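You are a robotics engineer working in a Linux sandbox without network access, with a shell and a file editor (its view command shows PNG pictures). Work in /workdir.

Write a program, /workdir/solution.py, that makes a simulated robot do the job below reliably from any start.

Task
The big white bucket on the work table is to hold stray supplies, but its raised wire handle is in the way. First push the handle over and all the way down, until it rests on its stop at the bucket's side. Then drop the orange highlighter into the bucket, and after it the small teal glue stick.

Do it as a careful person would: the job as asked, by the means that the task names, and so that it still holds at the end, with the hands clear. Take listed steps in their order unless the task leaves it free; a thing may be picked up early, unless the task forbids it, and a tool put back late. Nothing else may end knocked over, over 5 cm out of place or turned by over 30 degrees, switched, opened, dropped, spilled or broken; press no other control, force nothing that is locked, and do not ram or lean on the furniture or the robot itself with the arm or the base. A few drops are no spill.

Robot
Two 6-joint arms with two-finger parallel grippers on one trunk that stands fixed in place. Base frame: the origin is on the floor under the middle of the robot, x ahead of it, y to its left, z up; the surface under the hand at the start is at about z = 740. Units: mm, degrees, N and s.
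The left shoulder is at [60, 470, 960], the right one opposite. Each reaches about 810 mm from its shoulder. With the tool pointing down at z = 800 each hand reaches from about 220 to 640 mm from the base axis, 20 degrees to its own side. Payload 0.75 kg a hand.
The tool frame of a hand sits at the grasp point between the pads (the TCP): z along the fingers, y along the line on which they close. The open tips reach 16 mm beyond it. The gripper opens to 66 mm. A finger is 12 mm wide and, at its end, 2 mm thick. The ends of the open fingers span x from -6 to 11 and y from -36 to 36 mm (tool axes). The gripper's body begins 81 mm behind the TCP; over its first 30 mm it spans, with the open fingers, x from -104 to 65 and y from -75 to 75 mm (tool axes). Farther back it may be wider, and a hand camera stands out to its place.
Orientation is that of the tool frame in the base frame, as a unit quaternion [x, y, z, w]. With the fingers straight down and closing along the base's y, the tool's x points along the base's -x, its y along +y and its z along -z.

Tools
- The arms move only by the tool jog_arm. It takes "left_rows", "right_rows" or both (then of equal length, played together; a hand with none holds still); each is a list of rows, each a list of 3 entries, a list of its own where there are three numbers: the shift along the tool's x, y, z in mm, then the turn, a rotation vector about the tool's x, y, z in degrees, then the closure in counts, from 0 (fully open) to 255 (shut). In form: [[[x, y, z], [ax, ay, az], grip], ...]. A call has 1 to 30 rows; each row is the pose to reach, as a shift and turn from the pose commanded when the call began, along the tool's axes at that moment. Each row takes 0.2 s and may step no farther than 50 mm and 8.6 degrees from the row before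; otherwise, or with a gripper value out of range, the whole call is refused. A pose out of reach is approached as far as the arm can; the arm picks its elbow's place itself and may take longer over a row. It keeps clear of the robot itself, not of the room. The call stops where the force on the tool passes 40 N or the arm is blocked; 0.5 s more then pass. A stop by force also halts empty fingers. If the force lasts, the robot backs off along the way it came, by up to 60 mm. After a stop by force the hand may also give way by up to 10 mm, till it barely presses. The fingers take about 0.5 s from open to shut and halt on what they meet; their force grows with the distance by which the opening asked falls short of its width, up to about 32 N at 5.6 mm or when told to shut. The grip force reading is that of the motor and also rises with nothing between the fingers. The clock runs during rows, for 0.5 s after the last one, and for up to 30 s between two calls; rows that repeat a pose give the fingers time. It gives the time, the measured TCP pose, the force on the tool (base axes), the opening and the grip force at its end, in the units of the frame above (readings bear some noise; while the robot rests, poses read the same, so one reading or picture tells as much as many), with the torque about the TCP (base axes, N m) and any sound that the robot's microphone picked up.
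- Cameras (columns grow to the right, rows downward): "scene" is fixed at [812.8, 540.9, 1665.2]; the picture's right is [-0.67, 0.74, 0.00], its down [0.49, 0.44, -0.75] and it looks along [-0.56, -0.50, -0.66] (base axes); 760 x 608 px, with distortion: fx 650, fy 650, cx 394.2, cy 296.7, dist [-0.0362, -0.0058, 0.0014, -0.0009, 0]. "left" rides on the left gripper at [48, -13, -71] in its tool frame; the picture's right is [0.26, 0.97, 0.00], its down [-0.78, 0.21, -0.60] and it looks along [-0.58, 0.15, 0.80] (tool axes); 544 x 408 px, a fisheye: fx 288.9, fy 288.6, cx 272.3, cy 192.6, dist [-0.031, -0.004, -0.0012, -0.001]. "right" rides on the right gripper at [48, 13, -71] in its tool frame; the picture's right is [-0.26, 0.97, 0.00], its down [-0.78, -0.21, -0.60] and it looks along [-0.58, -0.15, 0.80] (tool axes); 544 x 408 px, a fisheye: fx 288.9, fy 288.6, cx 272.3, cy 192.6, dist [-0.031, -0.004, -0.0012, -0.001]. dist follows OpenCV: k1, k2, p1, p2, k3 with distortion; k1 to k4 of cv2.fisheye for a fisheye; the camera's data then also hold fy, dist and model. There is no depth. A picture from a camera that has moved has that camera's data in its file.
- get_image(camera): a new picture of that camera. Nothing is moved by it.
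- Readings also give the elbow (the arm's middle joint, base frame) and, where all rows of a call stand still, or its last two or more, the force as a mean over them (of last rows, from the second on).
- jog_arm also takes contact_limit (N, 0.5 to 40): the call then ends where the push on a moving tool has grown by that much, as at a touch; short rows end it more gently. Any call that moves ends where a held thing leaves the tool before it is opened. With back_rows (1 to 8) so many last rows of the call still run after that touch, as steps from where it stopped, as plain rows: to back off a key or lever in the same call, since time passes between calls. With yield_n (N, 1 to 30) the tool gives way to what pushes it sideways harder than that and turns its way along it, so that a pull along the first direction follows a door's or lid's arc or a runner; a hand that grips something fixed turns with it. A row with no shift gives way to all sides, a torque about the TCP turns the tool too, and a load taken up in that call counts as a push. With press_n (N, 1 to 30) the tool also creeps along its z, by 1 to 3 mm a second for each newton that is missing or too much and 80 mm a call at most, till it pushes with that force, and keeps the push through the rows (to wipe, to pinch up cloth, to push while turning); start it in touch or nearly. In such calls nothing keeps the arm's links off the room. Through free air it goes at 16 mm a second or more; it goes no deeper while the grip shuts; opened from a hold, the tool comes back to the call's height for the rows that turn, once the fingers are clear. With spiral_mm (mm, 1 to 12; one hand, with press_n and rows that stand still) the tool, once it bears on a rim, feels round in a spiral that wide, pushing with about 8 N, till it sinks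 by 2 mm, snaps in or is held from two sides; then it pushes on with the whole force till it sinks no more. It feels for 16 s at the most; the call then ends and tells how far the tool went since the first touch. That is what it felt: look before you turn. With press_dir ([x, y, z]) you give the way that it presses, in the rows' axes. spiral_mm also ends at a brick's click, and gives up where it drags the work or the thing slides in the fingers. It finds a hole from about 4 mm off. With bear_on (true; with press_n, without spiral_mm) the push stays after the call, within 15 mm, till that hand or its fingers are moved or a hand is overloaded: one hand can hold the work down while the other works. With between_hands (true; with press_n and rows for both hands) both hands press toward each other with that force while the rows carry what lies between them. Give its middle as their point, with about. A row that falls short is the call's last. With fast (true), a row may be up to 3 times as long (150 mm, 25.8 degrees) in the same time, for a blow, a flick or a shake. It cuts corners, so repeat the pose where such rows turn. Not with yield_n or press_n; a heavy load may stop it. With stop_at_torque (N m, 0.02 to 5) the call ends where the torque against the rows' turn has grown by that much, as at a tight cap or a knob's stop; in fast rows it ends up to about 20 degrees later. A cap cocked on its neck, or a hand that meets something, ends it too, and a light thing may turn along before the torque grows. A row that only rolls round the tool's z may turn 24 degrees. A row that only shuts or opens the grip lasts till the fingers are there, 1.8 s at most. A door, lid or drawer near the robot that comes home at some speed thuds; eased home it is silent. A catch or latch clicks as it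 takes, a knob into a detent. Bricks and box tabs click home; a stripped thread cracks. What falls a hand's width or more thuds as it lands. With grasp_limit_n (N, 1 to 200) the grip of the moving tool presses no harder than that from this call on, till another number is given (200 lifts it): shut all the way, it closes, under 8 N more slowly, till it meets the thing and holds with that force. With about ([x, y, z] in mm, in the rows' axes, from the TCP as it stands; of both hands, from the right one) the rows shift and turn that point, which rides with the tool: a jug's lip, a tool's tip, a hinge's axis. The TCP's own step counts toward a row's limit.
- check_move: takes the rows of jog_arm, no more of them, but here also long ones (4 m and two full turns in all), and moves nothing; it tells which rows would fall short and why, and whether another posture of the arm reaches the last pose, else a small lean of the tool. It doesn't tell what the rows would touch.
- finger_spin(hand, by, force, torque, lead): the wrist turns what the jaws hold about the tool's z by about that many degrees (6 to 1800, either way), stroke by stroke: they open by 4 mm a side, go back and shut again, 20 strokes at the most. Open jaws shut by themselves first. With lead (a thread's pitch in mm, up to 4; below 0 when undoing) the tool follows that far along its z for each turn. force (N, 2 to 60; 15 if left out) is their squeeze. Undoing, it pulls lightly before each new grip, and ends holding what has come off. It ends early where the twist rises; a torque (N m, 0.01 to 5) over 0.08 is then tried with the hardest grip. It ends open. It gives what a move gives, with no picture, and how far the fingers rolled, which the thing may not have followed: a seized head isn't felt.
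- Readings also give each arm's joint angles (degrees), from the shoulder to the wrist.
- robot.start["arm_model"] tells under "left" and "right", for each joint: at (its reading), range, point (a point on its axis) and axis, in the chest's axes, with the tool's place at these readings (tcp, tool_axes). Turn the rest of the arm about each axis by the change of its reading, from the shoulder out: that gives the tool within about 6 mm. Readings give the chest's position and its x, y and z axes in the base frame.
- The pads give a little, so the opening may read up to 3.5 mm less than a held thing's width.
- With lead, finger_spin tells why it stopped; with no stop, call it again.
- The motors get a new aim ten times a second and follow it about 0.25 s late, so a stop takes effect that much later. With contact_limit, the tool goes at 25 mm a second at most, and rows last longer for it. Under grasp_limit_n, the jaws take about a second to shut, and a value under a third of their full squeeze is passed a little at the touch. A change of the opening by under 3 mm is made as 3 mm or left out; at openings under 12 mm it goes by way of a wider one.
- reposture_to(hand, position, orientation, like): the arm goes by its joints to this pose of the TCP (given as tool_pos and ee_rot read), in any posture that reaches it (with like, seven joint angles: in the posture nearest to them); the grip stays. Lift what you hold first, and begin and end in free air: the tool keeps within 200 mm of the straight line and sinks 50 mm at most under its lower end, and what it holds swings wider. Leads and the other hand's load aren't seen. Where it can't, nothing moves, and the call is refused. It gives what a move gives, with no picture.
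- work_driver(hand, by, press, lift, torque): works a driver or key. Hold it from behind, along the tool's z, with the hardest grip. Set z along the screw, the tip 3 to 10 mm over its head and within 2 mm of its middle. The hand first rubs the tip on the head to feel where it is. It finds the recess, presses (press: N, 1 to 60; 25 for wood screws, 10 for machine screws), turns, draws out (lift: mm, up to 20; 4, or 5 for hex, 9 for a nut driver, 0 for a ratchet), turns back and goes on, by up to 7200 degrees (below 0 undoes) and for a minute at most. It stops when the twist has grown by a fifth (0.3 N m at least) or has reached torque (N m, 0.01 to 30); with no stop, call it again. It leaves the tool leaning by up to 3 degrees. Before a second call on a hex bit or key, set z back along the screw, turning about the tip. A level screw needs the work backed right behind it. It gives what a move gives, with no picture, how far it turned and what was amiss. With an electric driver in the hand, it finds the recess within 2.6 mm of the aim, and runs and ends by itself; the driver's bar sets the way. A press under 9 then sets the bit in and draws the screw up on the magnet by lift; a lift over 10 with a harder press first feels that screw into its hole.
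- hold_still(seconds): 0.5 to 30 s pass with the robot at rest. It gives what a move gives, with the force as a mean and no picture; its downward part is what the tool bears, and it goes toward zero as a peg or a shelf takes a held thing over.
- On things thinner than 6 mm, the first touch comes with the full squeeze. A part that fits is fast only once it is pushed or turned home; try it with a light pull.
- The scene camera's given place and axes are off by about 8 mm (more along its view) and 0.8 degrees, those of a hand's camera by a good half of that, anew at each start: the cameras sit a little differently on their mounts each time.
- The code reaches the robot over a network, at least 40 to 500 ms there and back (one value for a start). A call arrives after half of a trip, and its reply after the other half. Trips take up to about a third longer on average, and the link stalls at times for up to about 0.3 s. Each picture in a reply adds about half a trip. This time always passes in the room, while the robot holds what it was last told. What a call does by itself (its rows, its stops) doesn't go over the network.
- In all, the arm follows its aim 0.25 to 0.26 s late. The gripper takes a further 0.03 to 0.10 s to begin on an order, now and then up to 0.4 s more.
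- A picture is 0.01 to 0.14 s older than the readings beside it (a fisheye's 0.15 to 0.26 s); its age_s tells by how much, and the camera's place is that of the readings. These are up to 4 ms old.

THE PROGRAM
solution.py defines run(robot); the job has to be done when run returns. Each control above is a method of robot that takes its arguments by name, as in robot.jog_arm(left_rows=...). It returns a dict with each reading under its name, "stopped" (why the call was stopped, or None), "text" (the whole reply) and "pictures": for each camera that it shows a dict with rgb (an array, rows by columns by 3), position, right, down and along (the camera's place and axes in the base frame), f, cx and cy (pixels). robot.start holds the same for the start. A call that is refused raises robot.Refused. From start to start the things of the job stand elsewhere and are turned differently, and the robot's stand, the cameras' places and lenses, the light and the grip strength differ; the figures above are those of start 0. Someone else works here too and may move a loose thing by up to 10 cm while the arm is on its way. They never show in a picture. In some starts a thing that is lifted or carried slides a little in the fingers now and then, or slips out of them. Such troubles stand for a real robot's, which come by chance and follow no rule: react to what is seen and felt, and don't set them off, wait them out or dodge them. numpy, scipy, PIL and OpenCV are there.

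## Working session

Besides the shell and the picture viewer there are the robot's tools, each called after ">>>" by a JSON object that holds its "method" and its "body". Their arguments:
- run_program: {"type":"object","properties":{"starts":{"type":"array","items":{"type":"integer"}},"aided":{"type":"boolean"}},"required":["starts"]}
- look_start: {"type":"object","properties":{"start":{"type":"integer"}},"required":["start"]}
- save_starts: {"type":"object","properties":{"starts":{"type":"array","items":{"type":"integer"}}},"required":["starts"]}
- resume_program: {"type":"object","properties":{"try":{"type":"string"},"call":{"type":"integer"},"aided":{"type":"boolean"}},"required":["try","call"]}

Start 0 reads:
clock: 0.0
left_tool_pos: [300.6, 470.1, 1189.5]
left_ee_rot: [-0.001, 1.0, 0.001, -0.004]
left_contact_force: [1.0, -0.3, 0.3]
left_ft_torque: [-0.01, 0.05, 0.0]
left_width: 65.9
left_gripper_force: 0.1
left_joint angles: [0.1, -16.9, 0.0, 82.3, -0.1, 115.1, 0.1]
left_elbow: [30.0, 469.9, 1264.0]
right_tool_pos: [296.0, -195.0, 1193.2]
right_ee_rot: [-0.001, 1.0, -0.004, -0.003]
right_contact_force: [-0.9, -0.9, -0.5]
right_ft_torque: [0.06, -0.05, 0.0]
right_width: 65.9
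right_gripper_force: 0.0
right_joint angles: [49.4, 8.2, 0.0, 53.0, 0.0, 119.5, 49.2]
right_elbow: [126.0, -392.7, 1248.1]
chest position: [0.1, 0.0, 960.0]
chest axes: [[1.0, 0.0, 0.0], [0.0, 1.0, 0.0], [0.0, 0.0, 1.0]]
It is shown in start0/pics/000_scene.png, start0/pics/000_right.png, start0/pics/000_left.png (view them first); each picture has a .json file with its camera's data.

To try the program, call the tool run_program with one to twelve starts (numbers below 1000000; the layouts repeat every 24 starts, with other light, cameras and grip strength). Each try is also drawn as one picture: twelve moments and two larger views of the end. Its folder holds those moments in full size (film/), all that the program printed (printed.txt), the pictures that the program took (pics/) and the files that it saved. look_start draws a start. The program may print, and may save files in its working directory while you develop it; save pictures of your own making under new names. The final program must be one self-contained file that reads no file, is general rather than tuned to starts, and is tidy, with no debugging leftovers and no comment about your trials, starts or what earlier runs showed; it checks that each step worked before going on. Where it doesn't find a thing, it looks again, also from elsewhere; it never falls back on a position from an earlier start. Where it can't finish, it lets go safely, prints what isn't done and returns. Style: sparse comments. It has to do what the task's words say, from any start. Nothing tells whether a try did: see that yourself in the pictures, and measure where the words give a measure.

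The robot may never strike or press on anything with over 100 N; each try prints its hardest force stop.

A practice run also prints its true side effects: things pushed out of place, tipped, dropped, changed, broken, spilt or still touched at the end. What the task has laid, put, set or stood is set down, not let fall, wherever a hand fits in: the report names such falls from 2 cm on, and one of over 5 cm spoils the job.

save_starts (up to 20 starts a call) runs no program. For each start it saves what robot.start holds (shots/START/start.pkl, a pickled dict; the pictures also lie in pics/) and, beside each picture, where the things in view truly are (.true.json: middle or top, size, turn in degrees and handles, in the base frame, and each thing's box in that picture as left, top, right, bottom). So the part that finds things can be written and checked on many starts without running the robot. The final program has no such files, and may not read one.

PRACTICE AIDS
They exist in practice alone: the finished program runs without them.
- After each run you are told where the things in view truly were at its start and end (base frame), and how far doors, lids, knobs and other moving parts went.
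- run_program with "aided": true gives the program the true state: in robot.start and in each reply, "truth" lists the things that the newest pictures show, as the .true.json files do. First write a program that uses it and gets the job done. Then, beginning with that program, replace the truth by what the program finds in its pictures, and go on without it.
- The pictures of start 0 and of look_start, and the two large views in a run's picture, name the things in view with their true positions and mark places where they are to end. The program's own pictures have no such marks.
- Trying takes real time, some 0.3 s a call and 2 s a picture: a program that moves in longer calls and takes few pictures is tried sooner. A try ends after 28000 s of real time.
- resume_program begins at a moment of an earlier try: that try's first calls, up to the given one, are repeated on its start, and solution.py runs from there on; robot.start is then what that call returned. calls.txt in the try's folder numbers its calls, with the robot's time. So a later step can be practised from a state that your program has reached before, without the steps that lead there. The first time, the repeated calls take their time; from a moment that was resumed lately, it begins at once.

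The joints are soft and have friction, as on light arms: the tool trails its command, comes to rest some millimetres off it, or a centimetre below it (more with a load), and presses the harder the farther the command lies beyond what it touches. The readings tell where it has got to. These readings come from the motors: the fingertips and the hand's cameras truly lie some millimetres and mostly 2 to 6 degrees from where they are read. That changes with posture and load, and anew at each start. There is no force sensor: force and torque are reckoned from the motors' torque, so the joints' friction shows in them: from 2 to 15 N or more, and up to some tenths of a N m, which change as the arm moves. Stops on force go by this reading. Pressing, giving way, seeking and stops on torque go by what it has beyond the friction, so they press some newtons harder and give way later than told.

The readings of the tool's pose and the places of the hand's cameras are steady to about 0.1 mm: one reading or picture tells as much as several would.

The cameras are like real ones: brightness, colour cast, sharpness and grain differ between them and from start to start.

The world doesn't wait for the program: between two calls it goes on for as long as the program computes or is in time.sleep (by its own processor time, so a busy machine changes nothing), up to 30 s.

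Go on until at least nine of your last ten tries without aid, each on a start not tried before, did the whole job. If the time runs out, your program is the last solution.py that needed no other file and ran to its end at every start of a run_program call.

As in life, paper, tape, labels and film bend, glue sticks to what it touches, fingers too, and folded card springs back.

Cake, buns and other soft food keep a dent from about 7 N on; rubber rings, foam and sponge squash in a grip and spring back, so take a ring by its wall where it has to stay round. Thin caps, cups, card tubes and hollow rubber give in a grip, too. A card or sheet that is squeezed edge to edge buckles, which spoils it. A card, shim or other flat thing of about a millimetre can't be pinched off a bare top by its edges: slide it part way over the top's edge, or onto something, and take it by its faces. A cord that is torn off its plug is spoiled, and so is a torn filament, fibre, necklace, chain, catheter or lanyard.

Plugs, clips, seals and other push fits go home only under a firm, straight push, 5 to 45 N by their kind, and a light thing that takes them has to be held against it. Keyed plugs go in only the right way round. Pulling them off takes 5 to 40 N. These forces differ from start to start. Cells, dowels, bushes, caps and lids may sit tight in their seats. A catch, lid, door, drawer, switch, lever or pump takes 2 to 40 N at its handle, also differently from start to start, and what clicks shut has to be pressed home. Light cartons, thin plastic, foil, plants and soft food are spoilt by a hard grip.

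```bash
cd /workdir; ls -laR . | head -50; cat start0/pics/*.json; nproc; free -g; python3 -c "import cv2, scipy, numpy, sys; print(cv2.__version__, scipy.__version__, numpy.__version__, sys.version)"; pip list 2>/dev/null
```

```text
.:
total 16
drwxr-xr-x  4 agent agent 4096 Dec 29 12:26 .
drwxr-xr-x 22 root  root  4096 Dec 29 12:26 ..
drwxr-xr-x  2 agent agent 4096 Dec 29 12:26 pics
drwxr-xr-x  3 agent agent 4096 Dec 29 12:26 start0

./pics:
total 8
drwxr-xr-x 2 agent agent 4096 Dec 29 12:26 .
drwxr-xr-x 4 agent agent 4096 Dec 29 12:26 ..

./start0:
total 12
drwxr-xr-x 3 agent agent 4096 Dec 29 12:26 .
drwxr-xr-x 4 agent agent 4096 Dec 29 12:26 ..
drwxr-xr-x 2 agent agent 4096 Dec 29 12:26 pics

./start0/pics:
total 1184
drwxr-xr-x 2 agent agent   4096 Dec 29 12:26 .
drwxr-xr-x 3 agent agent   4096 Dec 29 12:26 ..
-rw-r--r-- 1 agent agent    272 Jan  1  1970 000_left.json
-rw-r--r-- 1 agent agent 312470 Jan  1  1970 000_left.png
-rw-r--r-- 1 agent agent    275 Jan  1  1970 000_right.json
-rw-r--r-- 1 agent agent 297294 Jan  1  1970 000_right.png
-rw-r--r-- 1 agent agent    274 Jan  1  1970 000_scene.json
-rw-r--r-- 1 agent agent 573720 Jan  1  1970 000_scene.png
{"position": [253.6, 457.3, 1261.5], "right": [-0.2561, 0.9667, 0.0039], "down": [0.7808, 0.2045, 0.5902], "along": [0.5697, 0.1541, -0.8072], "f": 288.9, "cx": 272.3, "cy": 192.6, "fy": 288.6, "dist": [-0.031, -0.004, -0.0012, -0.001], "model": "fisheye", "age_s": 0.194}{"position": [249.3, -181.4, 1264.4], "right": [0.2561, 0.9666, -0.0098], "down": [0.7802, -0.2007, 0.5925], "along": [0.5708, -0.1593, -0.8056], "f": 288.9, "cx": 272.3, "cy": 192.6, "fy": 288.6, "dist": [-0.031, -0.004, -0.0012, -0.001], "model": "fisheye", "age_s": 0.163}{"position": [812.8, 540.9, 1665.2], "right": [-0.6693, 0.743, 0.0],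 "down": [0.493, 0.4441, -0.7482], "along": [-0.5559, -0.5008, -0.6635], "f": 650.0, "cx": 394.2, "cy": 296.7, "fy": 650.0, "dist": [-0.0362, -0.0058, 0.0014, -0.0009, 0], "model": "radial", "age_s": 0.059}2
               total        used        free      shared  buff/cache   available
Mem:               3           0           3           0           0           3
Swap:              0           0           0
4.12.0 1.16.1 2.3.5 3.13.15 (main, Aug  5 2026, 12:25:43) [GCC 15.3.0]
```

View /workdir/start0/pics/000_scene.png

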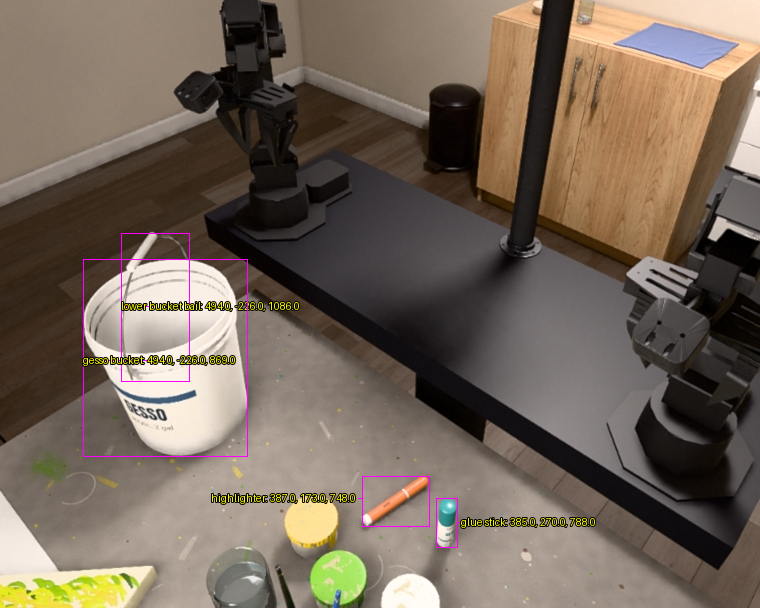

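View /workdir/start0/pics/000_right.png

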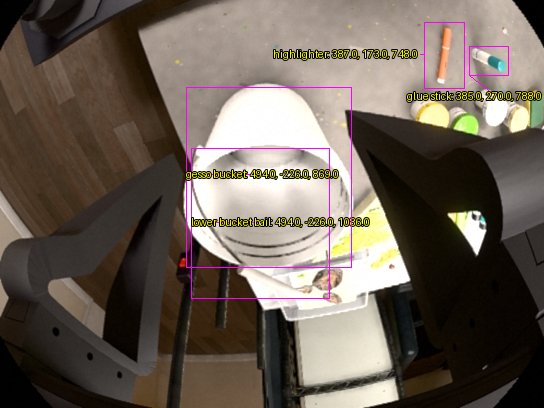

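View /workdir/start0/pics/000_left.png

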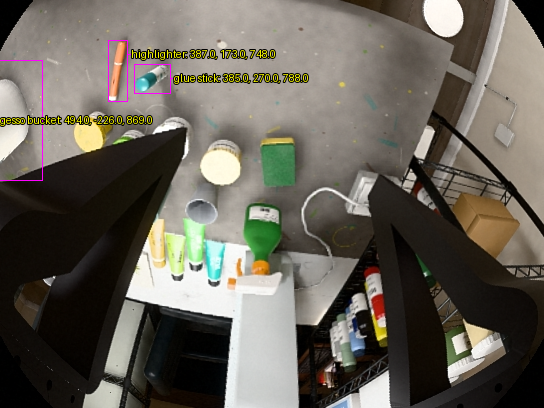

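>>> {"method": "save_starts", "body": {"starts": [0,1,2,3,4,5,6,7,8,9,10,11,12,13,14,15,16,17,18,19]}}

```text
shots/0: start.pkl, pics/000_scene.true.json, pics/000_right.true.json, pics/000_left.true.json
shots/1: start.pkl, pics/000_scene.true.json, pics/000_right.true.json, pics/000_left.true.json
shots/2: start.pkl, pics/000_scene.true.json, pics/000_right.true.json, pics/000_left.true.json
shots/3: start.pkl, pics/000_scene.true.json, pics/000_right.true.json, pics/000_left.true.json
shots/4: start.pkl, pics/000_scene.true.json, pics/000_right.true.json, pics/000_left.true.json
shots/5: start.pkl, pics/000_scene.true.json, pics/000_right.true.json, pics/000_left.true.json
shots/6: start.pkl, pics/000_scene.true.json, pics/000_right.true.json, pics/000_left.true.json
shots/7: start.pkl, pics/000_scene.true.json, pics/000_right.true.json, pics/000_left.true.json
shots/8: start.pkl, pics/000_scene.true.json, pics/000_right.true.json, pics/000_left.true.json
shots/9: start.pkl, pics/000_scene.true.json, pics/000_right.true.json, pics/000_left.true.json
shots/10: start.pkl, pics/000_scene.true.json, pics/000_right.true.json, pics/000_left.true.json
shots/11: start.pkl, pics/000_scene.true.json, pics/000_right.true.json, pics/000_left.true.json
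shots/12: start.pkl, pics/000_scene.true.json, pics/000_right.true.json, pics/000_left.true.json
shots/13: start.pkl, pics/000_scene.true.json, pics/000_right.true.json, pics/000_left.true.json
shots/14: start.pkl, pics/000_scene.true.json, pics/000_right.true.json, pics/000_left.true.json
shots/15: start.pkl, pics/000_scene.true.json, pics/000_right.true.json, pics/000_left.true.json
shots/16: start.pkl, pics/000_scene.true.json, pics/000_right.true.json, pics/000_left.true.json
shots/17: start.pkl, pics/000_scene.true.json, pics/000_right.true.json, pics/000_left.true.json
shots/18: start.pkl, pics/000_scene.true.json, pics/000_right.true.json, pics/000_left.true.json
shots/19: start.pkl, pics/000_scene.true.json, pics/000_right.true.json, pics/000_left.true.json
```

>>> {"method": "save_starts", "body": {"starts": [20,21,22,23,24,25,26,27,28,29,30,31,32,33,34,35,36,37,38,39]}}

```text
shots/20: start.pkl, pics/000_scene.true.json, pics/000_right.true.json, pics/000_left.true.json
shots/21: start.pkl, pics/000_scene.true.json, pics/000_right.true.json, pics/000_left.true.json
shots/22: start.pkl, pics/000_scene.true.json, pics/000_right.true.json, pics/000_left.true.json
shots/23: start.pkl, pics/000_scene.true.json, pics/000_right.true.json, pics/000_left.true.json
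shots/24: start.pkl, pics/000_scene.true.json, pics/000_right.true.json, pics/000_left.true.json
shots/25: start.pkl, pics/000_scene.true.json, pics/000_right.true.json, pics/000_left.true.json
shots/26: start.pkl, pics/000_scene.true.json, pics/000_right.true.json, pics/000_left.true.json
shots/27: start.pkl, pics/000_scene.true.json, pics/000_right.true.json, pics/000_left.true.json
shots/28: start.pkl, pics/000_scene.true.json, pics/000_right.true.json, pics/000_left.true.json
shots/29: start.pkl, pics/000_scene.true.json, pics/000_right.true.json, pics/000_left.true.json
shots/30: start.pkl, pics/000_scene.true.json, pics/000_right.true.json, pics/000_left.true.json
shots/31: start.pkl, pics/000_scene.true.json, pics/000_right.true.json, pics/000_left.true.json
shots/32: start.pkl, pics/000_scene.true.json, pics/000_right.true.json, pics/000_left.true.json
shots/33: start.pkl, pics/000_scene.true.json, pics/000_right.true.json, pics/000_left.true.json
shots/34: start.pkl, pics/000_scene.true.json, pics/000_right.true.json, pics/000_left.true.json
shots/35: start.pkl, pics/000_scene.true.json, pics/000_right.true.json, pics/000_left.true.json
shots/36: start.pkl, pics/000_scene.true.json, pics/000_right.true.json, pics/000_left.true.json
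shots/37: start.pkl, pics/000_scene.true.json, pics/000_right.true.json, pics/000_left.true.json
shots/38: start.pkl, pics/000_scene.true.json, pics/000_right.true.json, pics/000_left.true.json
shots/39: start.pkl, pics/000_scene.true.json, pics/000_right.true.json, pics/000_left.true.json
```

```bash
cd /workdir; ls shots/0 shots/0/pics; cat shots/0/pics/000_scene.true.json; echo; python3 -c "
import pickle, numpy as np
s=pickle.load(open('shots/0/start.pkl','rb'))
for k,v in s.items():
    if k=='pictures':
        for c,p in v.items():
            print(c,{a:(b if a!='rgb' else b.shape) for a,b in p.items()})
    else: print(k,':',v)
"
```

```text
shots/0:
pics
start.pkl

shots/0/pics:
000_left.json
000_left.png
000_left.true.json
000_right.json
000_right.png
000_right.true.json
000_scene.json
000_scene.png
000_scene.true.json
{"time_s": 0.0, "things": [{"name": "lower bucket bail", "centre": [494.0, -226.0, 1086.0], "moves": "turns", "axis": [0.82, 0.57, 0.0], "pivot": [494.0, -226.0, 958.0], "now": 120.0, "shut_open": [0.0, 120.0], "box": [121, 233, 189, 381]}, {"name": "highlighter", "centre": [387.0, 173.0, 748.0], "size": [122.0, 17.0, 17.0], "yaw": 169.0, "tilt": 0, "foot_top_z": [740.0, 757.0], "box": [362, 476, 429, 526]}, {"name": "gesso bucket", "centre": [494.0, -226.0, 869.0], "size": [230.0, 224.0, 258.0], "yaw": -145.0, "tilt": 0, "foot_top_z": [740.0, 998.0], "box": [83, 259, 247, 456]}, {"name": "glue stick", "centre": [385.0, 270.0, 788.0], "size": [25.0, 24.0, 97.0], "yaw": 166.0, "tilt": 0, "foot_top_z": [740.0, 837.0], "box": [436, 498, 457, 547]}]}
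stopped : None
text : clock: 0.0
left_tool_pos: [300.6, 470.1, 1189.5]
left_ee_rot: [-0.001, 1.0, 0.001, -0.004]
left_contact_force: [1.0, -0.3, 0.3]
left_ft_torque: [-0.01, 0.05, 0.0]
left_width: 65.9
left_gripper_force: 0.1
left_joint angles: [0.1, -16.9, 0.0, 82.3, -0.1, 115.1, 0.1]
left_elbow: [30.0, 469.9, 1264.0]
right_tool_pos: [296.0, -195.0, 1193.2]
right_ee_rot: [-0.001, 1.0, -0.004, -0.003]
right_contact_force: [-0.9, -0.9, -0.5]
right_ft_torque: [0.06, -0.05, 0.0]
right_width: 65.9
right_gripper_force: 0.0
right_joint angles: [49.4, 8.2, 0.0, 53.0, 0.0, 119.5, 49.2]
right_elbow: [126.0, -392.7, 1248.1]
chest position: [0.1, 0.0, 960.0]
chest axes: [[1.0, 0.0, 0.0], [0.0, 1.0, 0.0], [0.0, 0.0, 1.0]]
clock : 0.0
left_tool_pos : [300.6, 470.1, 1189.5]
left_ee_rot : [-0.001, 1.0, 0.001, -0.004]
left_contact_force : [1.0, -0.3, 0.3]
left_ft_torque : [-0.01, 0.05, 0.0]
left_width : 65.9
left_gripper_force : 0.1
left_joint angles : [0.1, -16.9, 0.0, 82.3, -0.1, 115.1, 0.1]
left_elbow : [30.0, 469.9, 1264.0]
right_tool_pos : [296.0, -195.0, 1193.2]
right_ee_rot : [-0.001, 1.0, -0.004, -0.003]
right_contact_force : [-0.9, -0.9, -0.5]
right_ft_torque : [0.06, -0.05, 0.0]
right_width : 65.9
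right_gripper_force : 0.0
right_joint angles : [49.4, 8.2, 0.0, 53.0, 0.0, 119.5, 49.2]
right_elbow : [126.0, -392.7, 1248.1]
chest position : [0.1, 0.0, 960.0]
chest axes : [[1.0, 0.0, 0.0], [0.0, 1.0, 0.0], [0.0, 0.0, 1.0]]
scene {'position': array([ 812.8,  540.9, 1665.2]), 'right': array([-0.6693,  0.743 ,  0.    ]), 'down': array([ 0.493 ,  0.4441, -0.7482]), 'along': array([-0.5559, -0.5008, -0.6635]), 'f': 650.0, 'cx': 394.2, 'cy': 296.7, 'fy': 650.0, 'dist': array([-0.0362, -0.0058,  0.0014, -0.0009,  0.    ]), 'model': 'radial', 'age_s': 0.059, 'rgb': (608, 760, 3)}
right {'position': array([ 249.3, -181.4, 1264.4]), 'right': array([ 0.2561,  0.9666, -0.0098]), 'down': array([ 0.7802, -0.2007,  0.5925]), 'along': array([ 0.5708, -0.1593, -0.8056]), 'f': 288.9, 'cx': 272.3, 'cy': 192.6, 'fy': 288.6, 'dist': array([-0.031 , -0.004 , -0.0012, -0.001 ]), 'model': 'fisheye', 'age_s': 0.163, 'rgb': (408, 544, 3)}
left {'position': array([ 253.6,  457.3, 1261.5]), 'right': array([-0.2561,  0.9667,  0.0039]), 'down': array([0.7808, 0.2045, 0.5902]), 'along': array([ 0.5697,  0.1541, -0.8072]), 'f': 288.9, 'cx': 272.3, 'cy': 192.6, 'fy': 288.6, 'dist': array([-0.031 , -0.004 , -0.0012, -0.001 ]), 'model': 'fisheye', 'age_s': 0.194, 'rgb': (408, 544, 3)}
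arm_model : {'left': {'at': [0.06, -16.93, 0.0, 82.3, -0.1, 115.13, 0.06], 'range': [[-175.0, 175.0], [-104.0, 70.0], [0.0, 0.0], [2.0, 178.0], [-175.0, 175.0], [-105.0, 126.0], [-175.0, 175.0]], 'point': [[60.0, 470.0, -48.1], [60.0, 470.0, 0.0], [60.0, 470.0, 0.0], [29.6, 470.0, 304.3], [211.4, 469.8, 387.7], [302.4, 469.7, 429.3], [301.4, 469.9, 324.6]], 'axis': [[0.0, 0.0, -1.0], [0.0011, 1.0, 0.0], [0.0, 0.0, 0.0], [0.0011, 1.0, 0.0], [-0.9091, 0.001, -0.4167], [0.0003, 1.0, 0.0016], [0.0088, -0.0016, 1.0]], 'slides': [False, False, False, False, False, False, False], 'tcp': [300.7, 470.1, 229.6], 'tool_axes': [[-1.0, -0.0016, 0.008], [-0.0016, 1.0, 0.0016], [-0.008, 0.0016, -1.0]]}, 'right': {'at': [49.35, 8.19, 0.0, 53.0, 0.02, 119.45, 49.25], 'range': [[-175.0, 175.0], [-104.0, 70.0], [0.0, 0.0], [2.0, 178.0], [-175.0, 175.0], [-105.0, 126.0], [-175.0, 175.0]], 'point': [[60.0, -470.0, -48.0], [60.0, -470.0, 0.0], [60.0, -470.0, 0.0], [126.2, -392.9, 288.5], [240.4, -259.9, 384.8], [297.5, -193.4, 433.0], [296.7, -194.3, 328.3]], 'axis': [[0.0, 0.0, 1.0], [-0.7587, 0.6514, 0.0], [0.0, 0.0, 0.0], [-0.7587, 0.6514, 0.0], [0.5708, 0.6648, 0.4819], [-0.7588, 0.6513, 0.0003], [-0.0076, -0.0083, -0.9999]], 'slides': [False, False, False, False, False, False, False], 'tcp': [296.0, -195.1, 233.3], 'tool_axes': [[-1.0, -0.0012, 0.0068], [-0.0013, 1.0, -0.0083], [-0.0068, -0.0083, -0.9999]]}}
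```

```bash
cd /workdir; python3 -c "
import json,pickle
for i in range(40):
    t=json.load(open(f'shots/{i}/pics/000_scene.true.json'))
    s=pickle.load(open(f'shots/{i}/start.pkl','rb'))
    print(i, s['left_tool_pos'], s['right_tool_pos'], s['pictures']['scene']['position'])
    for o in (t if isinstance(t,list) else t['things']):
        print('   ',o)
" | head -130
```

```text
0 [300.6, 470.1, 1189.5] [296.0, -195.0, 1193.2] [ 812.8  540.9 1665.2]
    {'name': 'lower bucket bail', 'centre': [494.0, -226.0, 1086.0], 'moves': 'turns', 'axis': [0.82, 0.57, 0.0], 'pivot': [494.0, -226.0, 958.0], 'now': 120.0, 'shut_open': [0.0, 120.0], 'box': [121, 233, 189, 381]}
    {'name': 'highlighter', 'centre': [387.0, 173.0, 748.0], 'size': [122.0, 17.0, 17.0], 'yaw': 169.0, 'tilt': 0, 'foot_top_z': [740.0, 757.0], 'box': [362, 476, 429, 526]}
    {'name': 'gesso bucket', 'centre': [494.0, -226.0, 869.0], 'size': [230.0, 224.0, 258.0], 'yaw': -145.0, 'tilt': 0, 'foot_top_z': [740.0, 998.0], 'box': [83, 259, 247, 456]}
    {'name': 'glue stick', 'centre': [385.0, 270.0, 788.0], 'size': [25.0, 24.0, 97.0], 'yaw': 166.0, 'tilt': 0, 'foot_top_z': [740.0, 837.0], 'box': [436, 498, 457, 547]}
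1 [300.5, 469.9, 1191.4] [291.8, -300.2, 1195.0] [1051.2 -274.2 1621.1]
    {'name': 'lower bucket bail', 'centre': [514.0, -304.0, 1086.0], 'moves': 'turns', 'axis': [-0.15, 0.99, 0.0], 'pivot': [514.0, -304.0, 958.0], 'now': 120.0, 'shut_open': [0.0, 120.0], 'box': [181, 342, 420, 482]}
    {'name': 'highlighter', 'centre': [367.0, -115.0, 748.0], 'size': [122.0, 17.0, 17.0], 'yaw': 38.0, 'tilt': 0, 'foot_top_z': [740.0, 757.0], 'box': [418, 423, 490, 480]}
    {'name': 'gesso bucket', 'centre': [514.0, -304.0, 869.0], 'size': [230.0, 224.0, 258.0], 'yaw': -81.0, 'tilt': 0, 'foot_top_z': [740.0, 998.0], 'box': [188, 355, 419, 615]}
    {'name': 'glue stick', 'centre': [436.0, 45.0, 788.0], 'size': [25.0, 24.0, 97.0], 'yaw': 20.0, 'tilt': 0, 'foot_top_z': [740.0, 837.0], 'box': [569, 427, 599, 484]}
    {'name': 'jar lid', 'centre': [580.0, 815.0, 1140.0], 'size': [91.0, 91.0, 16.0], 'yaw': 0.0, 'tilt': 0, 'foot_top_z': [1132.0, 1148.0]}
2 [300.4, 470.3, 1158.4] [300.7, -469.6, 1158.1] [ 674.2 -628.1 1656.8]
    {'name': 'lower bucket bail', 'centre': [537.0, -175.0, 1086.0], 'moves': 'turns', 'axis': [0.91, 0.42, 0.0], 'pivot': [537.0, -175.0, 958.0], 'now': 120.0, 'shut_open': [0.0, 120.0], 'box': [397, 408, 627, 514]}
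    {'name': 'highlighter', 'centre': [304.0, 123.0, 748.0], 'size': [122.0, 17.0, 17.0], 'yaw': -21.0, 'tilt': 0, 'foot_top_z': [740.0, 757.0], 'box': [420, 354, 474, 404]}
    {'name': 'gesso bucket', 'centre': [537.0, -175.0, 869.0], 'size': [230.0, 224.0, 258.0], 'yaw': -155.0, 'tilt': 0, 'foot_top_z': [740.0, 998.0], 'box': [398, 401, 621, 618]}
    {'name': 'glue stick', 'centre': [336.0, 251.0, 788.0], 'size': [25.0, 24.0, 97.0], 'yaw': 27.0, 'tilt': 0, 'foot_top_z': [740.0, 837.0], 'box': [490, 299, 509, 348]}
3 [300.4, 469.7, 1158.0] [300.5, -470.2, 1158.4] [  63.1 -563.8 1738.8]
    {'name': 'lower bucket bail', 'centre': [418.0, -146.0, 1086.0], 'moves': 'turns', 'axis': [0.99, 0.15, 0.0], 'pivot': [418.0, -146.0, 958.0], 'now': 120.0, 'shut_open': [0.0, 120.0], 'box': [458, 227, 616, 356]}
    {'name': 'highlighter', 'centre': [265.0, 173.0, 748.0], 'size': [122.0, 17.0, 17.0], 'yaw': -133.0, 'tilt': 0, 'foot_top_z': [740.0, 757.0], 'box': [334, 239, 370, 296]}
    {'name': 'gesso bucket', 'centre': [418.0, -146.0, 869.0], 'size': [230.0, 224.0, 258.0], 'yaw': -171.0, 'tilt': 0, 'foot_top_z': [740.0, 998.0], 'box': [449, 229, 631, 451]}
    {'name': 'glue stick', 'centre': [338.0, 309.0, 788.0], 'size': [25.0, 24.0, 97.0], 'yaw': -171.0, 'tilt': 0, 'foot_top_z': [740.0, 837.0], 'box': [355, 163, 371, 209]}
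    {'name': 'small spray bottle trigger', 'centre': [630.0, 424.0, 920.0], 'handles': [[630.0, 418.0, 915.0]], 'moves': 'turns', 'axis': [1.0, 0.0, 0.0], 'pivot': [630.0, 429.0, 943.0], 'now': -0.0, 'shut_open': [0.0, 20.0], 'box': [483, 42, 491, 64]}
    {'name': 'varnish pot lid', 'centre': [495.0, 360.0, 789.0], 'size': [77.0, 77.0, 13.0], 'yaw': -90.0, 'tilt': 0, 'foot_top_z': [782.0, 795.0], 'box': [411, 129, 453, 162]}
    {'name': 'sponge', 'centre': [485.0, 470.0, 756.0], 'corners': [[521.0, 510.0, 743.0], [434.0, 488.0, 743.0], [449.0, 430.0, 757.0], [536.0, 452.0, 769.0]], 'top_z': 772.0, 'box': [377, 101, 431, 147]}
4 [300.7, 470.1, 1190.2] [285.0, -210.8, 1193.6] [ 899.8  579.2 1454.7]
    {'name': 'lower bucket bail', 'centre': [456.0, -195.0, 1086.0], 'moves': 'turns', 'axis': [0.43, -0.9, 0.0], 'pivot': [456.0, -195.0, 958.0], 'now': 120.0, 'shut_open': [0.0, 120.0], 'box': [121, 250, 265, 350]}
    {'name': 'highlighter', 'centre': [296.0, 211.0, 748.0], 'size': [122.0, 17.0, 17.0], 'yaw': -79.0, 'tilt': 0, 'foot_top_z': [740.0, 757.0], 'box': [420, 482, 497, 520]}
    {'name': 'gesso bucket', 'centre': [456.0, -195.0, 869.0], 'size': [230.0, 224.0, 258.0], 'yaw': 115.0, 'tilt': 0, 'foot_top_z': [740.0, 998.0], 'box': [112, 286, 269, 488]}
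    {'name': 'glue stick', 'centre': [354.0, 87.0, 788.0], 'size': [25.0, 24.0, 97.0], 'yaw': -147.0, 'tilt': 0, 'foot_top_z': [740.0, 837.0], 'box': [363, 436, 380, 494]}
5 [300.0, 469.9, 1158.4] [300.7, -470.1, 1158.2] [-100.9 -555.2 1632.7]
    {'name': 'lower bucket bail', 'centre': [477.0, -131.0, 1086.0], 'moves': 'turns', 'axis': [-0.52, 0.86, 0.0], 'pivot': [477.0, -131.0, 958.0], 'now': 120.0, 'shut_open': [0.0, 120.0], 'box': [425, 259, 594, 366]}
    {'name': 'highlighter', 'centre': [315.0, 105.0, 748.0], 'size': [122.0, 17.0, 17.0], 'yaw': 127.0, 'tilt': 0, 'foot_top_z': [740.0, 757.0], 'box': [297, 390, 365, 411]}
    {'name': 'gesso bucket', 'centre': [477.0, -131.0, 869.0], 'size': [230.0, 224.0, 258.0], 'yaw': -59.0, 'tilt': 0, 'foot_top_z': [740.0, 998.0], 'box': [425, 278, 589, 489]}
    {'name': 'glue stick', 'centre': [315.0, 364.0, 788.0], 'size': [25.0, 24.0, 97.0], 'yaw': -61.0, 'tilt': 0, 'foot_top_z': [740.0, 837.0], 'box': [243, 287, 263, 332]}
    {'name': 'small spray bottle trigger', 'centre': [630.0, 474.0, 920.0], 'handles': [[630.0, 468.0, 915.0]], 'moves': 'turns', 'axis': [1.0, 0.0, 0.0], 'pivot': [630.0, 479.0, 943.0], 'now': -0.0, 'shut_open': [0.0, 20.0], 'box': [341, 169, 350, 188]}
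    {'name': 'varnish pot lid', 'centre': [495.0, 410.0, 789.0], 'size': [77.0, 77.0, 13.0], 'yaw': -90.0, 'tilt': 0, 'foot_top_z': [782.0, 795.0], 'box': [297, 250, 334, 276]}
    {'name': 'gesso pot lid', 'centre': [460.0, 308.0, 789.0], 'size': [77.0, 77.0, 13.0], 'yaw': -90.0, 'tilt': 0, 'foot_top_z': [782.0, 795.0], 'box': [310, 279, 349, 308]}
    {'name': 'sponge', 'centre': [485.0, 520.0, 756.0], 'corners': [[521.0, 560.0, 743.0], [434.0, 538.0, 743.0], [449.0, 480.0, 757.0], [536.0, 502.0, 769.0]], 'top_z': 772.0, 'box': [261, 235, 309, 274]}
    {'name': 'varnish pot', 'centre': [495.0, 410.0, 766.0], 'size': [70.0, 70.0, 52.0], 'yaw': -90.0, 'tilt': 0, 'foot_top_z': [740.0, 792.0], 'box': [300, 270, 333, 290]}
6 [300.3, 469.7, 1192.5] [259.2, -130.3, 1193.2] [ -22.7  561.4 1669.4]
    {'name': 'lower bucket bail', 'centre': [444.0, -203.0, 1086.0], 'moves': 'turns', 'axis': [0.56, 0.83, 0.0], 'pivot': [444.0, -203.0, 958.0], 'now': 120.0, 'shut_open': [0.0, 120.0], 'box': [370, 180, 485, 261]}
    {'name': 'highlighter', 'centre': [377.0, 120.0, 748.0], 'size': [122.0, 17.0, 17.0], 'yaw': 66.0, 'tilt': 0, 'foot_top_z': [740.0, 757.0], 'box': [327, 417, 388, 451]}
    {'name': 'gesso bucket', 'centre': [444.0, -203.0, 869.0], 'size': [230.0, 224.0, 258.0], 'yaw': -124.0, 'tilt': 0, 'foot_top_z': [740.0, 998.0], 'box': [371, 199, 487, 354]}
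    {'name': 'glue stick', 'centre': [326.0, 250.0, 788.0], 'size': [25.0, 24.0, 97.0], 'yaw': -51.0, 'tilt': 0, 'foot_top_z': [740.0, 837.0], 'box': [323, 469, 342, 510]}
    {'name': 'small spray bottle trigger', 'centre': [630.0, 424.0, 920.0], 'handles': [[630.0, 418.0, 915.0]], 'moves': 'turns', 'axis': [1.0, 0.0, 0.0], 'pivot': [630.0, 429.0, 943.0], 'now': -0.0, 'shut_open': [0.0, 20.0]}
7 [264.6, 119.4, 1192.2] [300.4, -470.3, 1158.8] [ 539.7 -602.6 1760.7]
    {'name': 'lower bucket bail', 'centre': [462.0, -109.0, 1086.0], 'moves': 'turns', 'axis': [0.64, -0.77, 0.0], 'pivot': [462.0, -109.0, 958.0], 'now': 120.0, 'shut_open': [0.0, 120.0], 'box': [441, 237, 530, 435]}
    {'name': 'highlighter', 'centre': [289.0, 159.0, 748.0], 'size': [122.0, 17.0, 17.0], 'yaw': 14.0, 'tilt': 0, 'foot_top_z': [740.0, 757.0], 'box': [376, 246, 450, 260]}
    {'name': 'gesso bucket', 'centre': [462.0, -109.0, 869.0], 'size': [230.0, 224.0, 258.0], 'yaw': 130.0, 'tilt': 0, 'foot_top_z': [740.0, 998.0], 'box': [384, 253, 580, 492]}
    {'name': 'glue stick', 'centre': [220.0, 245.0, 788.0], 'size': [25.0, 24.0, 97.0], 'yaw': -80.0, 'tilt': 0, 'foot_top_z': [740.0, 837.0], 'box': [383, 165, 398, 214]}
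8 [300.7, 470.1, 1189.9] [298.4, -190.8, 1193.7] [ 913.4  816.5 1880.7]
    {'name': 'lower bucket bail', 'centre': [535.0, -206.0, 1086.0], 'moves': 'turns', 'axis': [0.93, -0.37, 0.0], 'pivot': [535.0, -206.0, 958.0], 'now': 120.0, 'shut_open': [0.0, 120.0], 'box': [133, 242, 278, 329]}
    {'name': 'highlighter', 'centre': [375.0, 60.0, 748.0], 'size': [122.0, 17.0, 17.0], 'yaw': 121.0, 'tilt': 0, 'foot_top_z': [740.0, 757.0], 'box': [343, 428, 408, 455]}
    {'name': 'gesso bucket', 'centre': [535.0, -206.0, 869.0], 'size': [230.0, 224.0, 258.0], 'yaw': 158.0, 'tilt': 0, 'foot_top_z': [740.0, 998.0], 'box': [137, 258, 277, 439]}
    {'name': 'glue stick', 'centre': [450.0, 203.0, 788.0], 'size': [25.0, 24.0, 97.0], 'yaw': -175.0, 'tilt': 0, 'foot_top_z': [740.0, 837.0], 'box': [383, 478, 399, 526]}
9 [300.5, 469.6, 1191.4] [298.8, -293.5, 1194.9] [ 352.5  597.4 1778.2]
    {'name': 'lower bucket bail', 'centre': [485.0, -367.0, 1086.0], 'moves': 'turns', 'axis': [0.69, -0.72, 0.0], 'pivot': [485.0, -367.0, 958.0], 'now': 120.0, 'shut_open': [0.0, 120.0], 'box': [290, 182, 374, 282]}
    {'name': 'highlighter', 'centre': [316.0, -105.0, 748.0], 'size': [122.0, 17.0, 17.0], 'yaw': 106.0, 'tilt': 0, 'foot_top_z': [740.0, 757.0], 'box': [407, 395, 435, 451]}
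    {'name': 'gesso bucket', 'centre': [485.0, -367.0, 869.0], 'size': [230.0, 224.0, 258.0], 'yaw': 134.0, 'tilt': 0, 'foot_top_z': [740.0, 998.0], 'box': [271, 203, 388, 361]}
    {'name': 'glue stick', 'centre': [427.0, 129.0, 788.0], 'size': [25.0, 24.0, 97.0], 'yaw': 54.0, 'tilt': 0, 'foot_top_z': [740.0, 837.0], 'box': [348, 511, 368, 551]}
    {'name': 'jar lid', 'centre': [580.0, 715.0, 1140.0], 'size': [91.0, 91.0, 16.0], 'yaw': 0.0, 'tilt': 0, 'foot_top_z': [1132.0, 1148.0]}
    {'name': 'texture paste jar', 'centre': [580.0, 715.0, 1102.0], 'size': [84.0, 84.0, 85.0], 'yaw': 0.0, 'tilt': 0, 'foot_top_z': [1060.0, 1145.0]}
10 [301.0, 470.3, 1190.0] [263.8, -236.8, 1193.9] [ 860.1  770.4 1944.1]
    {'name': 'lower bucket bail', 'centre': [511.0, -261.0, 1086.0], 'moves': 'turns', 'axis': [-0.14, -0.99, 0.0], 'pivot': [511.0, -261.0, 958.0], 'now': 120.0, 'shut_open': [0.0, 120.0], 'box': [228, 207, 277, 328]}
    {'name': 'highlighter', 'centre': [289.0, 48.0, 748.0], 'size': [122.0, 17.0, 17.0], 'yaw': -8.0, 'tilt': 0, 'foot_top_z': [740.0, 757.0], 'box': [419, 398, 481, 429]}
    {'name': 'gesso bucket', 'centre': [511.0, -261.0, 869.0], 'size': [230.0, 224.0, 258.0], 'yaw': 82.0, 'tilt': 0, 'foot_top_z': [740.0, 998.0], 'box': [187, 228, 318, 402]}
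    {'name': 'glue stick', 'centre': [388.0, 218.0, 788.0], 'size': [25.0, 24.0, 97.0], 'yaw': -170.0, 'tilt': 0, 'foot_top_z': [740.0, 837.0], 'box': [455, 471, 472, 515]}
    {'name': 'jar lid', 'centre': [530.0, 815.0, 1140.0], 'size': [91.0, 91.0, 16.0], 'yaw': 0.0, 'tilt': 0, 'foot_top_z': [1132.0, 1148.0]}
    {'name': 'texture paste jar', 'centre': [530.0, 815.0, 1102.0], 'size': [84.0, 84.0, 85.0], 'yaw': 0.0, 'tilt': 0, 'foot_top_z': [1060.0, 1145.0]}
    {'name': 'small spray bottle trigger', 'centre': [630.0, 374.0, 920.0], 'handles': [[630.0, 368.0, 915.0]], 'moves': 'turns', 'axis': [1.0, 0.0, 0.0], 'pivot': [630.0, 379.0, 943.0], 'now': -0.0, 'shut_open': [0.0, 20.0]}
11 [300.3, 470.1, 1189.5] [305.3, -180.4, 1193.2] [ 908.5  679.3 1473.5]
    {'name': 'lower bucket bail', 'centre': [575.0, -206.0, 1086.0], 'moves': 'turns', 'axis': [-0.14, -0.99, 0.0], 'pivot': [575.0, -206.0, 958.0], 'now': 120.0, 'shut_open': [0.0, 120.0], 'box': [183, 230, 233, 348]}
    {'name': 'highlighter', 'centre': [363.0, -22.0, 748.0], 'size': [122.0, 17.0, 17.0], 'yaw': 87.0, 'tilt': 0, 'foot_top_z': [740.0, 757.0], 'box': [350, 391, 393, 430]}
    {'name': 'gesso bucket', 'centre': [575.0, -206.0, 869.0], 'size': [230.0, 224.0, 258.0], 'yaw': 82.0, 'tilt': 0, 'foot_top_z': [740.0, 998.0], 'box': [136, 268, 277, 449]}
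    {'name': 'glue stick', 'centre': [451.0, 272.0, 788.0], 'size': [25.0, 24.0, 97.0], 'yaw': -87.0, 'tilt': 0, 'foot_top_z': [740.0, 837.0], 'box': [439, 481, 459, 540]}
12 [300.5, 470.0, 1190.8] [303.0, -184.8, 1193.2] [ 707.2 -329.9 1616.9]
    {'name': 'lower bucket bail', 'centre': [449.0, -88.0, 1086.0], 'moves': 'turns', 'axis': [-0.92, 0.39, 0.0], 'pivot': [449.0, -88.0, 958.0], 'now': 120.0, 'shut_open': [0.0, 120.0], 'box': [380, 374, 453, 613]}
    {'name': 'highlighter', 'centre': [372.0, 160.0, 748.0], 'size': [122.0, 17.0, 17.0], 'yaw': -59.0, 'tilt': 0, 'foot_top_z': [740.0, 757.0], 'box': [497, 399, 516, 441]}
    {'name': 'gesso bucket', 'centre': [449.0, -88.0, 869.0], 'size': [230.0, 224.0, 258.0], 'yaw': -23.0, 'tilt': 0, 'foot_top_z': [740.0, 998.0], 'box': [302, 392, 522, 617]}
    {'name': 'glue stick', 'centre': [209.0, 269.0, 788.0], 'size': [25.0, 24.0, 97.0], 'yaw': -16.0, 'tilt': 0, 'foot_top_z': [740.0, 837.0], 'box': [471, 296, 492, 345]}
    {'name': 'small spray bottle trigger', 'centre': [630.0, 524.0, 920.0], 'handles': [[630.0, 518.0, 915.0]], 'moves': 'turns', 'axis': [1.0, 0.0, 0.0], 'pivot': [630.0, 529.0, 943.0], 'now': -0.0, 'shut_open': [0.0, 20.0]}
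    {'name': 'varnish pot lid', 'centre': [495.0, 460.0, 789.0], 'size': [77.0, 77.0, 13.0], 'yaw': -90.0, 'tilt': 0, 'foot_top_z': [782.0, 795.0], 'box': [668, 347, 721, 390]}
    {'name': 'gesso pot lid', 'centre': [460.0, 358.0, 789.0], 'size': [77.0, 77.0, 13.0], 'yaw': -90.0, 'tilt': 0, 'foot_top_z': [782.0, 795.0], 'box': [610, 365, 664, 411]}
13 [300.5, 469.8, 1190.2] [296.0, -194.9, 1193.5] [ 974.5 -362.5 1461.6]
    {'name': 'lower bucket bail', 'centre': [455.0, -189.0, 1086.0], 'moves': 'turns', 'axis': [-0.46, -0.89, 0.0], 'pivot': [455.0, -189.0, 958.0], 'now': 120.0, 'shut_open': [0.0, 120.0], 'box': [184, 316, 418, 433]}
    {'name': 'highlighter', 'centre': [277.0, 81.0, 748.0], 'size': [122.0, 17.0, 17.0], 'yaw': 118.0, 'tilt': 0, 'foot_top_z': [740.0, 757.0], 'box': [410, 382, 449, 424]}
    {'name': 'gesso bucket', 'centre': [455.0, -189.0, 869.0], 'size': [230.0, 224.0, 258.0], 'yaw': 63.0, 'tilt': 0, 'foot_top_z': [740.0, 998.0], 'box': [188, 341, 415, 617]}
    {'name': 'glue stick', 'centre': [434.0, 335.0, 788.0], 'size': [25.0, 24.0, 97.0], 'yaw': -93.0, 'tilt': 0, 'foot_top_z': [740.0, 837.0], 'box': [606, 365, 633, 422]}
14 [300.6, 470.0, 1191.2] [279.7, -217.8, 1193.7] [ 839.7  585.3 1620.2]
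    {'name': 'lower bucket bail', 'centre': [496.0, -316.0, 1086.0], 'moves': 'turns', 'axis': [0.4, -0.92, 0.0], 'pivot': [496.0, -316.0, 958.0], 'now': 120.0, 'shut_open': [0.0, 120.0], 'box': [142, 216, 256, 308]}
    {'name': 'highlighter', 'centre': [386.0, -43.0, 748.0], 'size': [122.0, 17.0, 17.0], 'yaw': 65.0, 'tilt': 0, 'foot_top_z': [740.0, 757.0], 'box': [334, 395, 358, 448]}
    {'name': 'gesso bucket', 'centre': [496.0, -316.0, 869.0], 'size': [230.0, 224.0, 258.0], 'yaw': 113.0, 'tilt': 0, 'foot_top_z': [740.0, 998.0], 'box': [130, 239, 268, 412]}
    {'name': 'glue stick', 'centre': [367.0, 249.0, 788.0], 'size': [25.0, 24.0, 97.0], 'yaw': -42.0, 'tilt': 0, 'foot_top_z': [740.0, 837.0], 'box': [462, 477, 483, 526]}
    {'name': 'jar lid', 'centre': [580.0, 815.0, 1140.0], 'size': [91.0, 91.0, 16.0], 'yaw': 0.0, 'tilt': 0, 'foot_top_z': [1132.0, 1148.0]}
15 [300.5, 470.3, 1157.5] [300.3, -469.9, 1158.2] [ 617.5 -733.3 1531.2]
    {'name': 'lower bucket bail', 'centre': [513.0, -142.0, 1086.0], 'moves': 'turns', 'axis': [0.55, 0.84, 0.0], 'pivot': [513.0, -142.0, 958.0], 'now': 120.0, 'shut_open': [0.0, 120.0], 'box': [422, 333, 606, 516]}
    {'name': 'highlighter', 'centre': [244.0, 135.0, 748.0], 'size': [122.0, 17.0, 17.0], 'yaw': 142.0, 'tilt': 0, 'foot_top_z': [740.0, 757.0], 'box': [362, 374, 409, 425]}
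    {'name': 'gesso bucket', 'centre': [513.0, -142.0, 869.0], 'size': [230.0, 224.0, 258.0], 'yaw': -123.0, 'tilt': 0, 'foot_top_z': [740.0, 998.0], 'box': [408, 367, 638, 618]}
    {'name': 'glue stick', 'centre': [381.0, 247.0, 788.0], 'size': [25.0, 24.0, 97.0], 'yaw': 121.0, 'tilt': 0, 'foot_top_z': [740.0, 837.0], 'box': [482, 329, 500, 369]}
    {'name': 'varnish pot lid', 'centre': [545.0, 410.0, 789.0], 'size': [77.0, 77.0, 13.0], 'yaw': -90.0, 'tilt': 0, 'foot_top_z': [782.0, 795.0], 'box': [586, 309, 634, 342]}
    {'name': 'small spray bottle trigger', 'centre': [680.0, 474.0, 920.0], 'handles': [[680.0, 468.0, 915.0]], 'moves': 'turns', 'axis': [1.0, 0.0, 0.0], 'pivot': [680.0, 479.0, 943.0], 'now': -0.0, 'shut_open': [0.0, 20.0], 'box': [704, 244, 718, 270]}
16 [300.5, 470.3, 1191.9] [298.4, -293.5, 1194.9] [ 866.   259.5 1808.5]
    {'name': 'lower bucket bail', 'centre': [567.0, -295.0, 1086.0], 'moves': 'turns', 'axis': [0.03, -1.0, 0.0], 'pivot': [567.0, -295.0, 958.0], 'now': 120.0, 'shut_open': [0.0, 120.0], 'box': [143, 305, 255, 385]}
    {'name': 'highlighter', 'centre': [268.0, 78.0, 748.0], 'size': [122.0, 17.0, 17.0], 'yaw': 92.0, 'tilt': 0, 'foot_top_z': [740.0, 757.0], 'box': [410, 359, 461, 383]}
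    {'name': 'gesso bucket', 'centre': [567.0, -295.0, 869.0], 'size': [230.0, 224.0, 258.0], 'yaw': 92.0, 'tilt': 0, 'foot_top_z': [740.0, 998.0], 'box': [133, 301, 273, 453]}
    {'name': 'glue stick', 'centre': [332.0, 109.0, 788.0], 'size': [25.0, 24.0, 97.0], 'yaw': -81.0, 'tilt': 0, 'foot_top_z': [740.0, 837.0], 'box': [430, 375, 445, 405]}
17 [297.4, 192.9, 1193.2] [300.7, -470.1, 1158.1] [  77.3 -573.1 1721.7]
    {'name': 'lower bucket bail', 'centre': [565.0, -49.0, 1086.0], 'moves': 'turns', 'axis': [-0.11, 0.99, 0.0], 'pivot': [565.0, -49.0, 958.0], 'now': 120.0, 'shut_open': [0.0, 120.0], 'box': [492, 188, 595, 323]}
    {'name': 'highlighter', 'centre': [468.0, 166.0, 748.0], 'size': [122.0, 17.0, 17.0], 'yaw': -49.0, 'tilt': 0, 'foot_top_z': [740.0, 757.0], 'box': [391, 269, 449, 295]}
    {'name': 'gesso bucket', 'centre': [565.0, -49.0, 869.0], 'size': [230.0, 224.0, 258.0], 'yaw': -83.0, 'tilt': 0, 'foot_top_z': [740.0, 998.0], 'box': [463, 207, 611, 392]}
    {'name': 'glue stick', 'centre': [360.0, 341.0, 788.0], 'size': [25.0, 24.0, 97.0], 'yaw': -79.0, 'tilt': 0, 'foot_top_z': [740.0, 837.0], 'box': [331, 208, 345, 248]}
18 [301.0, 470.2, 1190.7] [241.0, -671.0, 1186.9] [  78.8 -851.  1701.3]
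    {'name': 'lower bucket bail', 'centre': [579.0, -166.0, 1086.0], 'moves': 'turns', 'axis': [0.34, -0.94, 0.0], 'pivot': [579.0, -166.0, 958.0], 'now': 120.0, 'shut_open': [0.0, 120.0], 'box': [470, 205, 573, 312]}
    {'name': 'highlighter', 'centre': [322.0, 102.0, 748.0], 'size': [122.0, 17.0, 17.0], 'yaw': 172.0, 'tilt': 0, 'foot_top_z': [740.0, 757.0], 'box': [325, 295, 377, 310]}
    {'name': 'gesso bucket', 'centre': [579.0, -166.0, 869.0], 'size': [230.0, 224.0, 258.0], 'yaw': 110.0, 'tilt': 0, 'foot_top_z': [740.0, 998.0], 'box': [457, 227, 580, 356]}
    {'name': 'glue stick', 'centre': [485.0, 182.0, 788.0], 'size': [25.0, 24.0, 97.0], 'yaw': -148.0, 'tilt': 0, 'foot_top_z': [740.0, 837.0], 'box': [398, 234, 408, 270]}
19 [300.9, 470.3, 1190.2] [303.2, -185.0, 1193.4] [1079.7 -197.8 1546.3]
    {'name': 'lower bucket bail', 'centre': [580.0, -154.0, 1086.0], 'moves': 'turns', 'axis': [-0.15, -0.99, 0.0], 'pivot': [580.0, -154.0, 958.0], 'now': 120.0, 'shut_open': [0.0, 120.0], 'box': [153, 329, 377, 446]}
    {'name': 'highlighter', 'centre': [411.0, 81.0, 748.0], 'size': [122.0, 17.0, 17.0], 'yaw': -118.0, 'tilt': 0, 'foot_top_z': [740.0, 757.0], 'box': [369, 388, 444, 406]}
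    {'name': 'gesso bucket', 'centre': [580.0, -154.0, 869.0], 'size': [230.0, 224.0, 258.0], 'yaw': 81.0, 'tilt': 0, 'foot_top_z': [740.0, 998.0], 'box': [160, 341, 376, 604]}
    {'name': 'glue stick', 'centre': [343.0, 172.0, 788.0], 'size': [25.0, 24.0, 97.0], 'yaw': 6.0, 'tilt': 0, 'foot_top_z': [740.0, 837.0], 'box': [434, 315, 452, 365]}
20 [285.2, 210.7, 1193.4] [300.6, -469.4, 1158.5] [  24.2 -547.7 1742. ]
    {'name': 'lower bucket bail', 'centre': [497.0, -43.0, 1086.0], 'moves': 'turns', 'axis': [0.55, 0.83, 0.0], 'pivot': [497.0, -43.0, 958.0], 'now': 120.0, 'shut_open': [0.0, 120.0], 'box': [492, 204, 510, 358]}
    {'name': 'highlighter', 'centre': [266.0, 158.0, 748.0], 'size': [122.0, 17.0, 17.0], 'yaw': 178.0, 'tilt': 0, 'foot_top_z': [740.0, 757.0], 'box': [280, 323, 344, 354]}
    {'name': 'gesso bucket', 'centre': [497.0, -43.0, 869.0], 'size': [230.0, 224.0, 258.0], 'yaw': -124.0, 'tilt': 0, 'foot_top_z': [740.0, 998.0], 'box': [419, 225, 568, 419]}
    {'name': 'glue stick', 'centre': [332.0, 362.0, 788.0], 'size': [25.0, 24.0, 97.0], 'yaw': 128.0, 'tilt': 0, 'foot_top_z': [740.0, 837.0], 'box': [291, 221, 307, 263]}
21 [297.4, 193.6, 1193.2] [300.1, -470.4, 1158.5] [ 263.4 -673.3 1720.3]
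    {'name': 'lower bucket bail', 'centre': [457.0, -58.0, 1086.0], 'moves': 'turns', 'axis': [-0.04, 1.0, 0.0], 'pivot': [457.0, -58.0, 958.0], 'now': 120.0, 'shut_open': [0.0, 120.0], 'box': [491, 277, 538, 475]}
    {'name': 'highlighter', 'centre': [281.0, 163.0, 748.0], 'size': [122.0, 17.0, 17.0], 'yaw': 138.0, 'tilt': 0, 'foot_top_z': [740.0, 757.0], 'box': [331, 350, 396, 394]}
    {'name': 'gesso bucket', 'centre': [457.0, -58.0, 869.0], 'size': [230.0, 224.0, 258.0], 'yaw': -88.0, 'tilt': 0, 'foot_top_z': [740.0, 998.0], 'box': [415, 303, 606, 551]}Traceback (most recent call last):
  File "<string>", line 8, in <module>
    print('   ',o)
    ~~~~~^^^^^^^^^
BrokenPipeError: [Errno 32] Broken pipe
```

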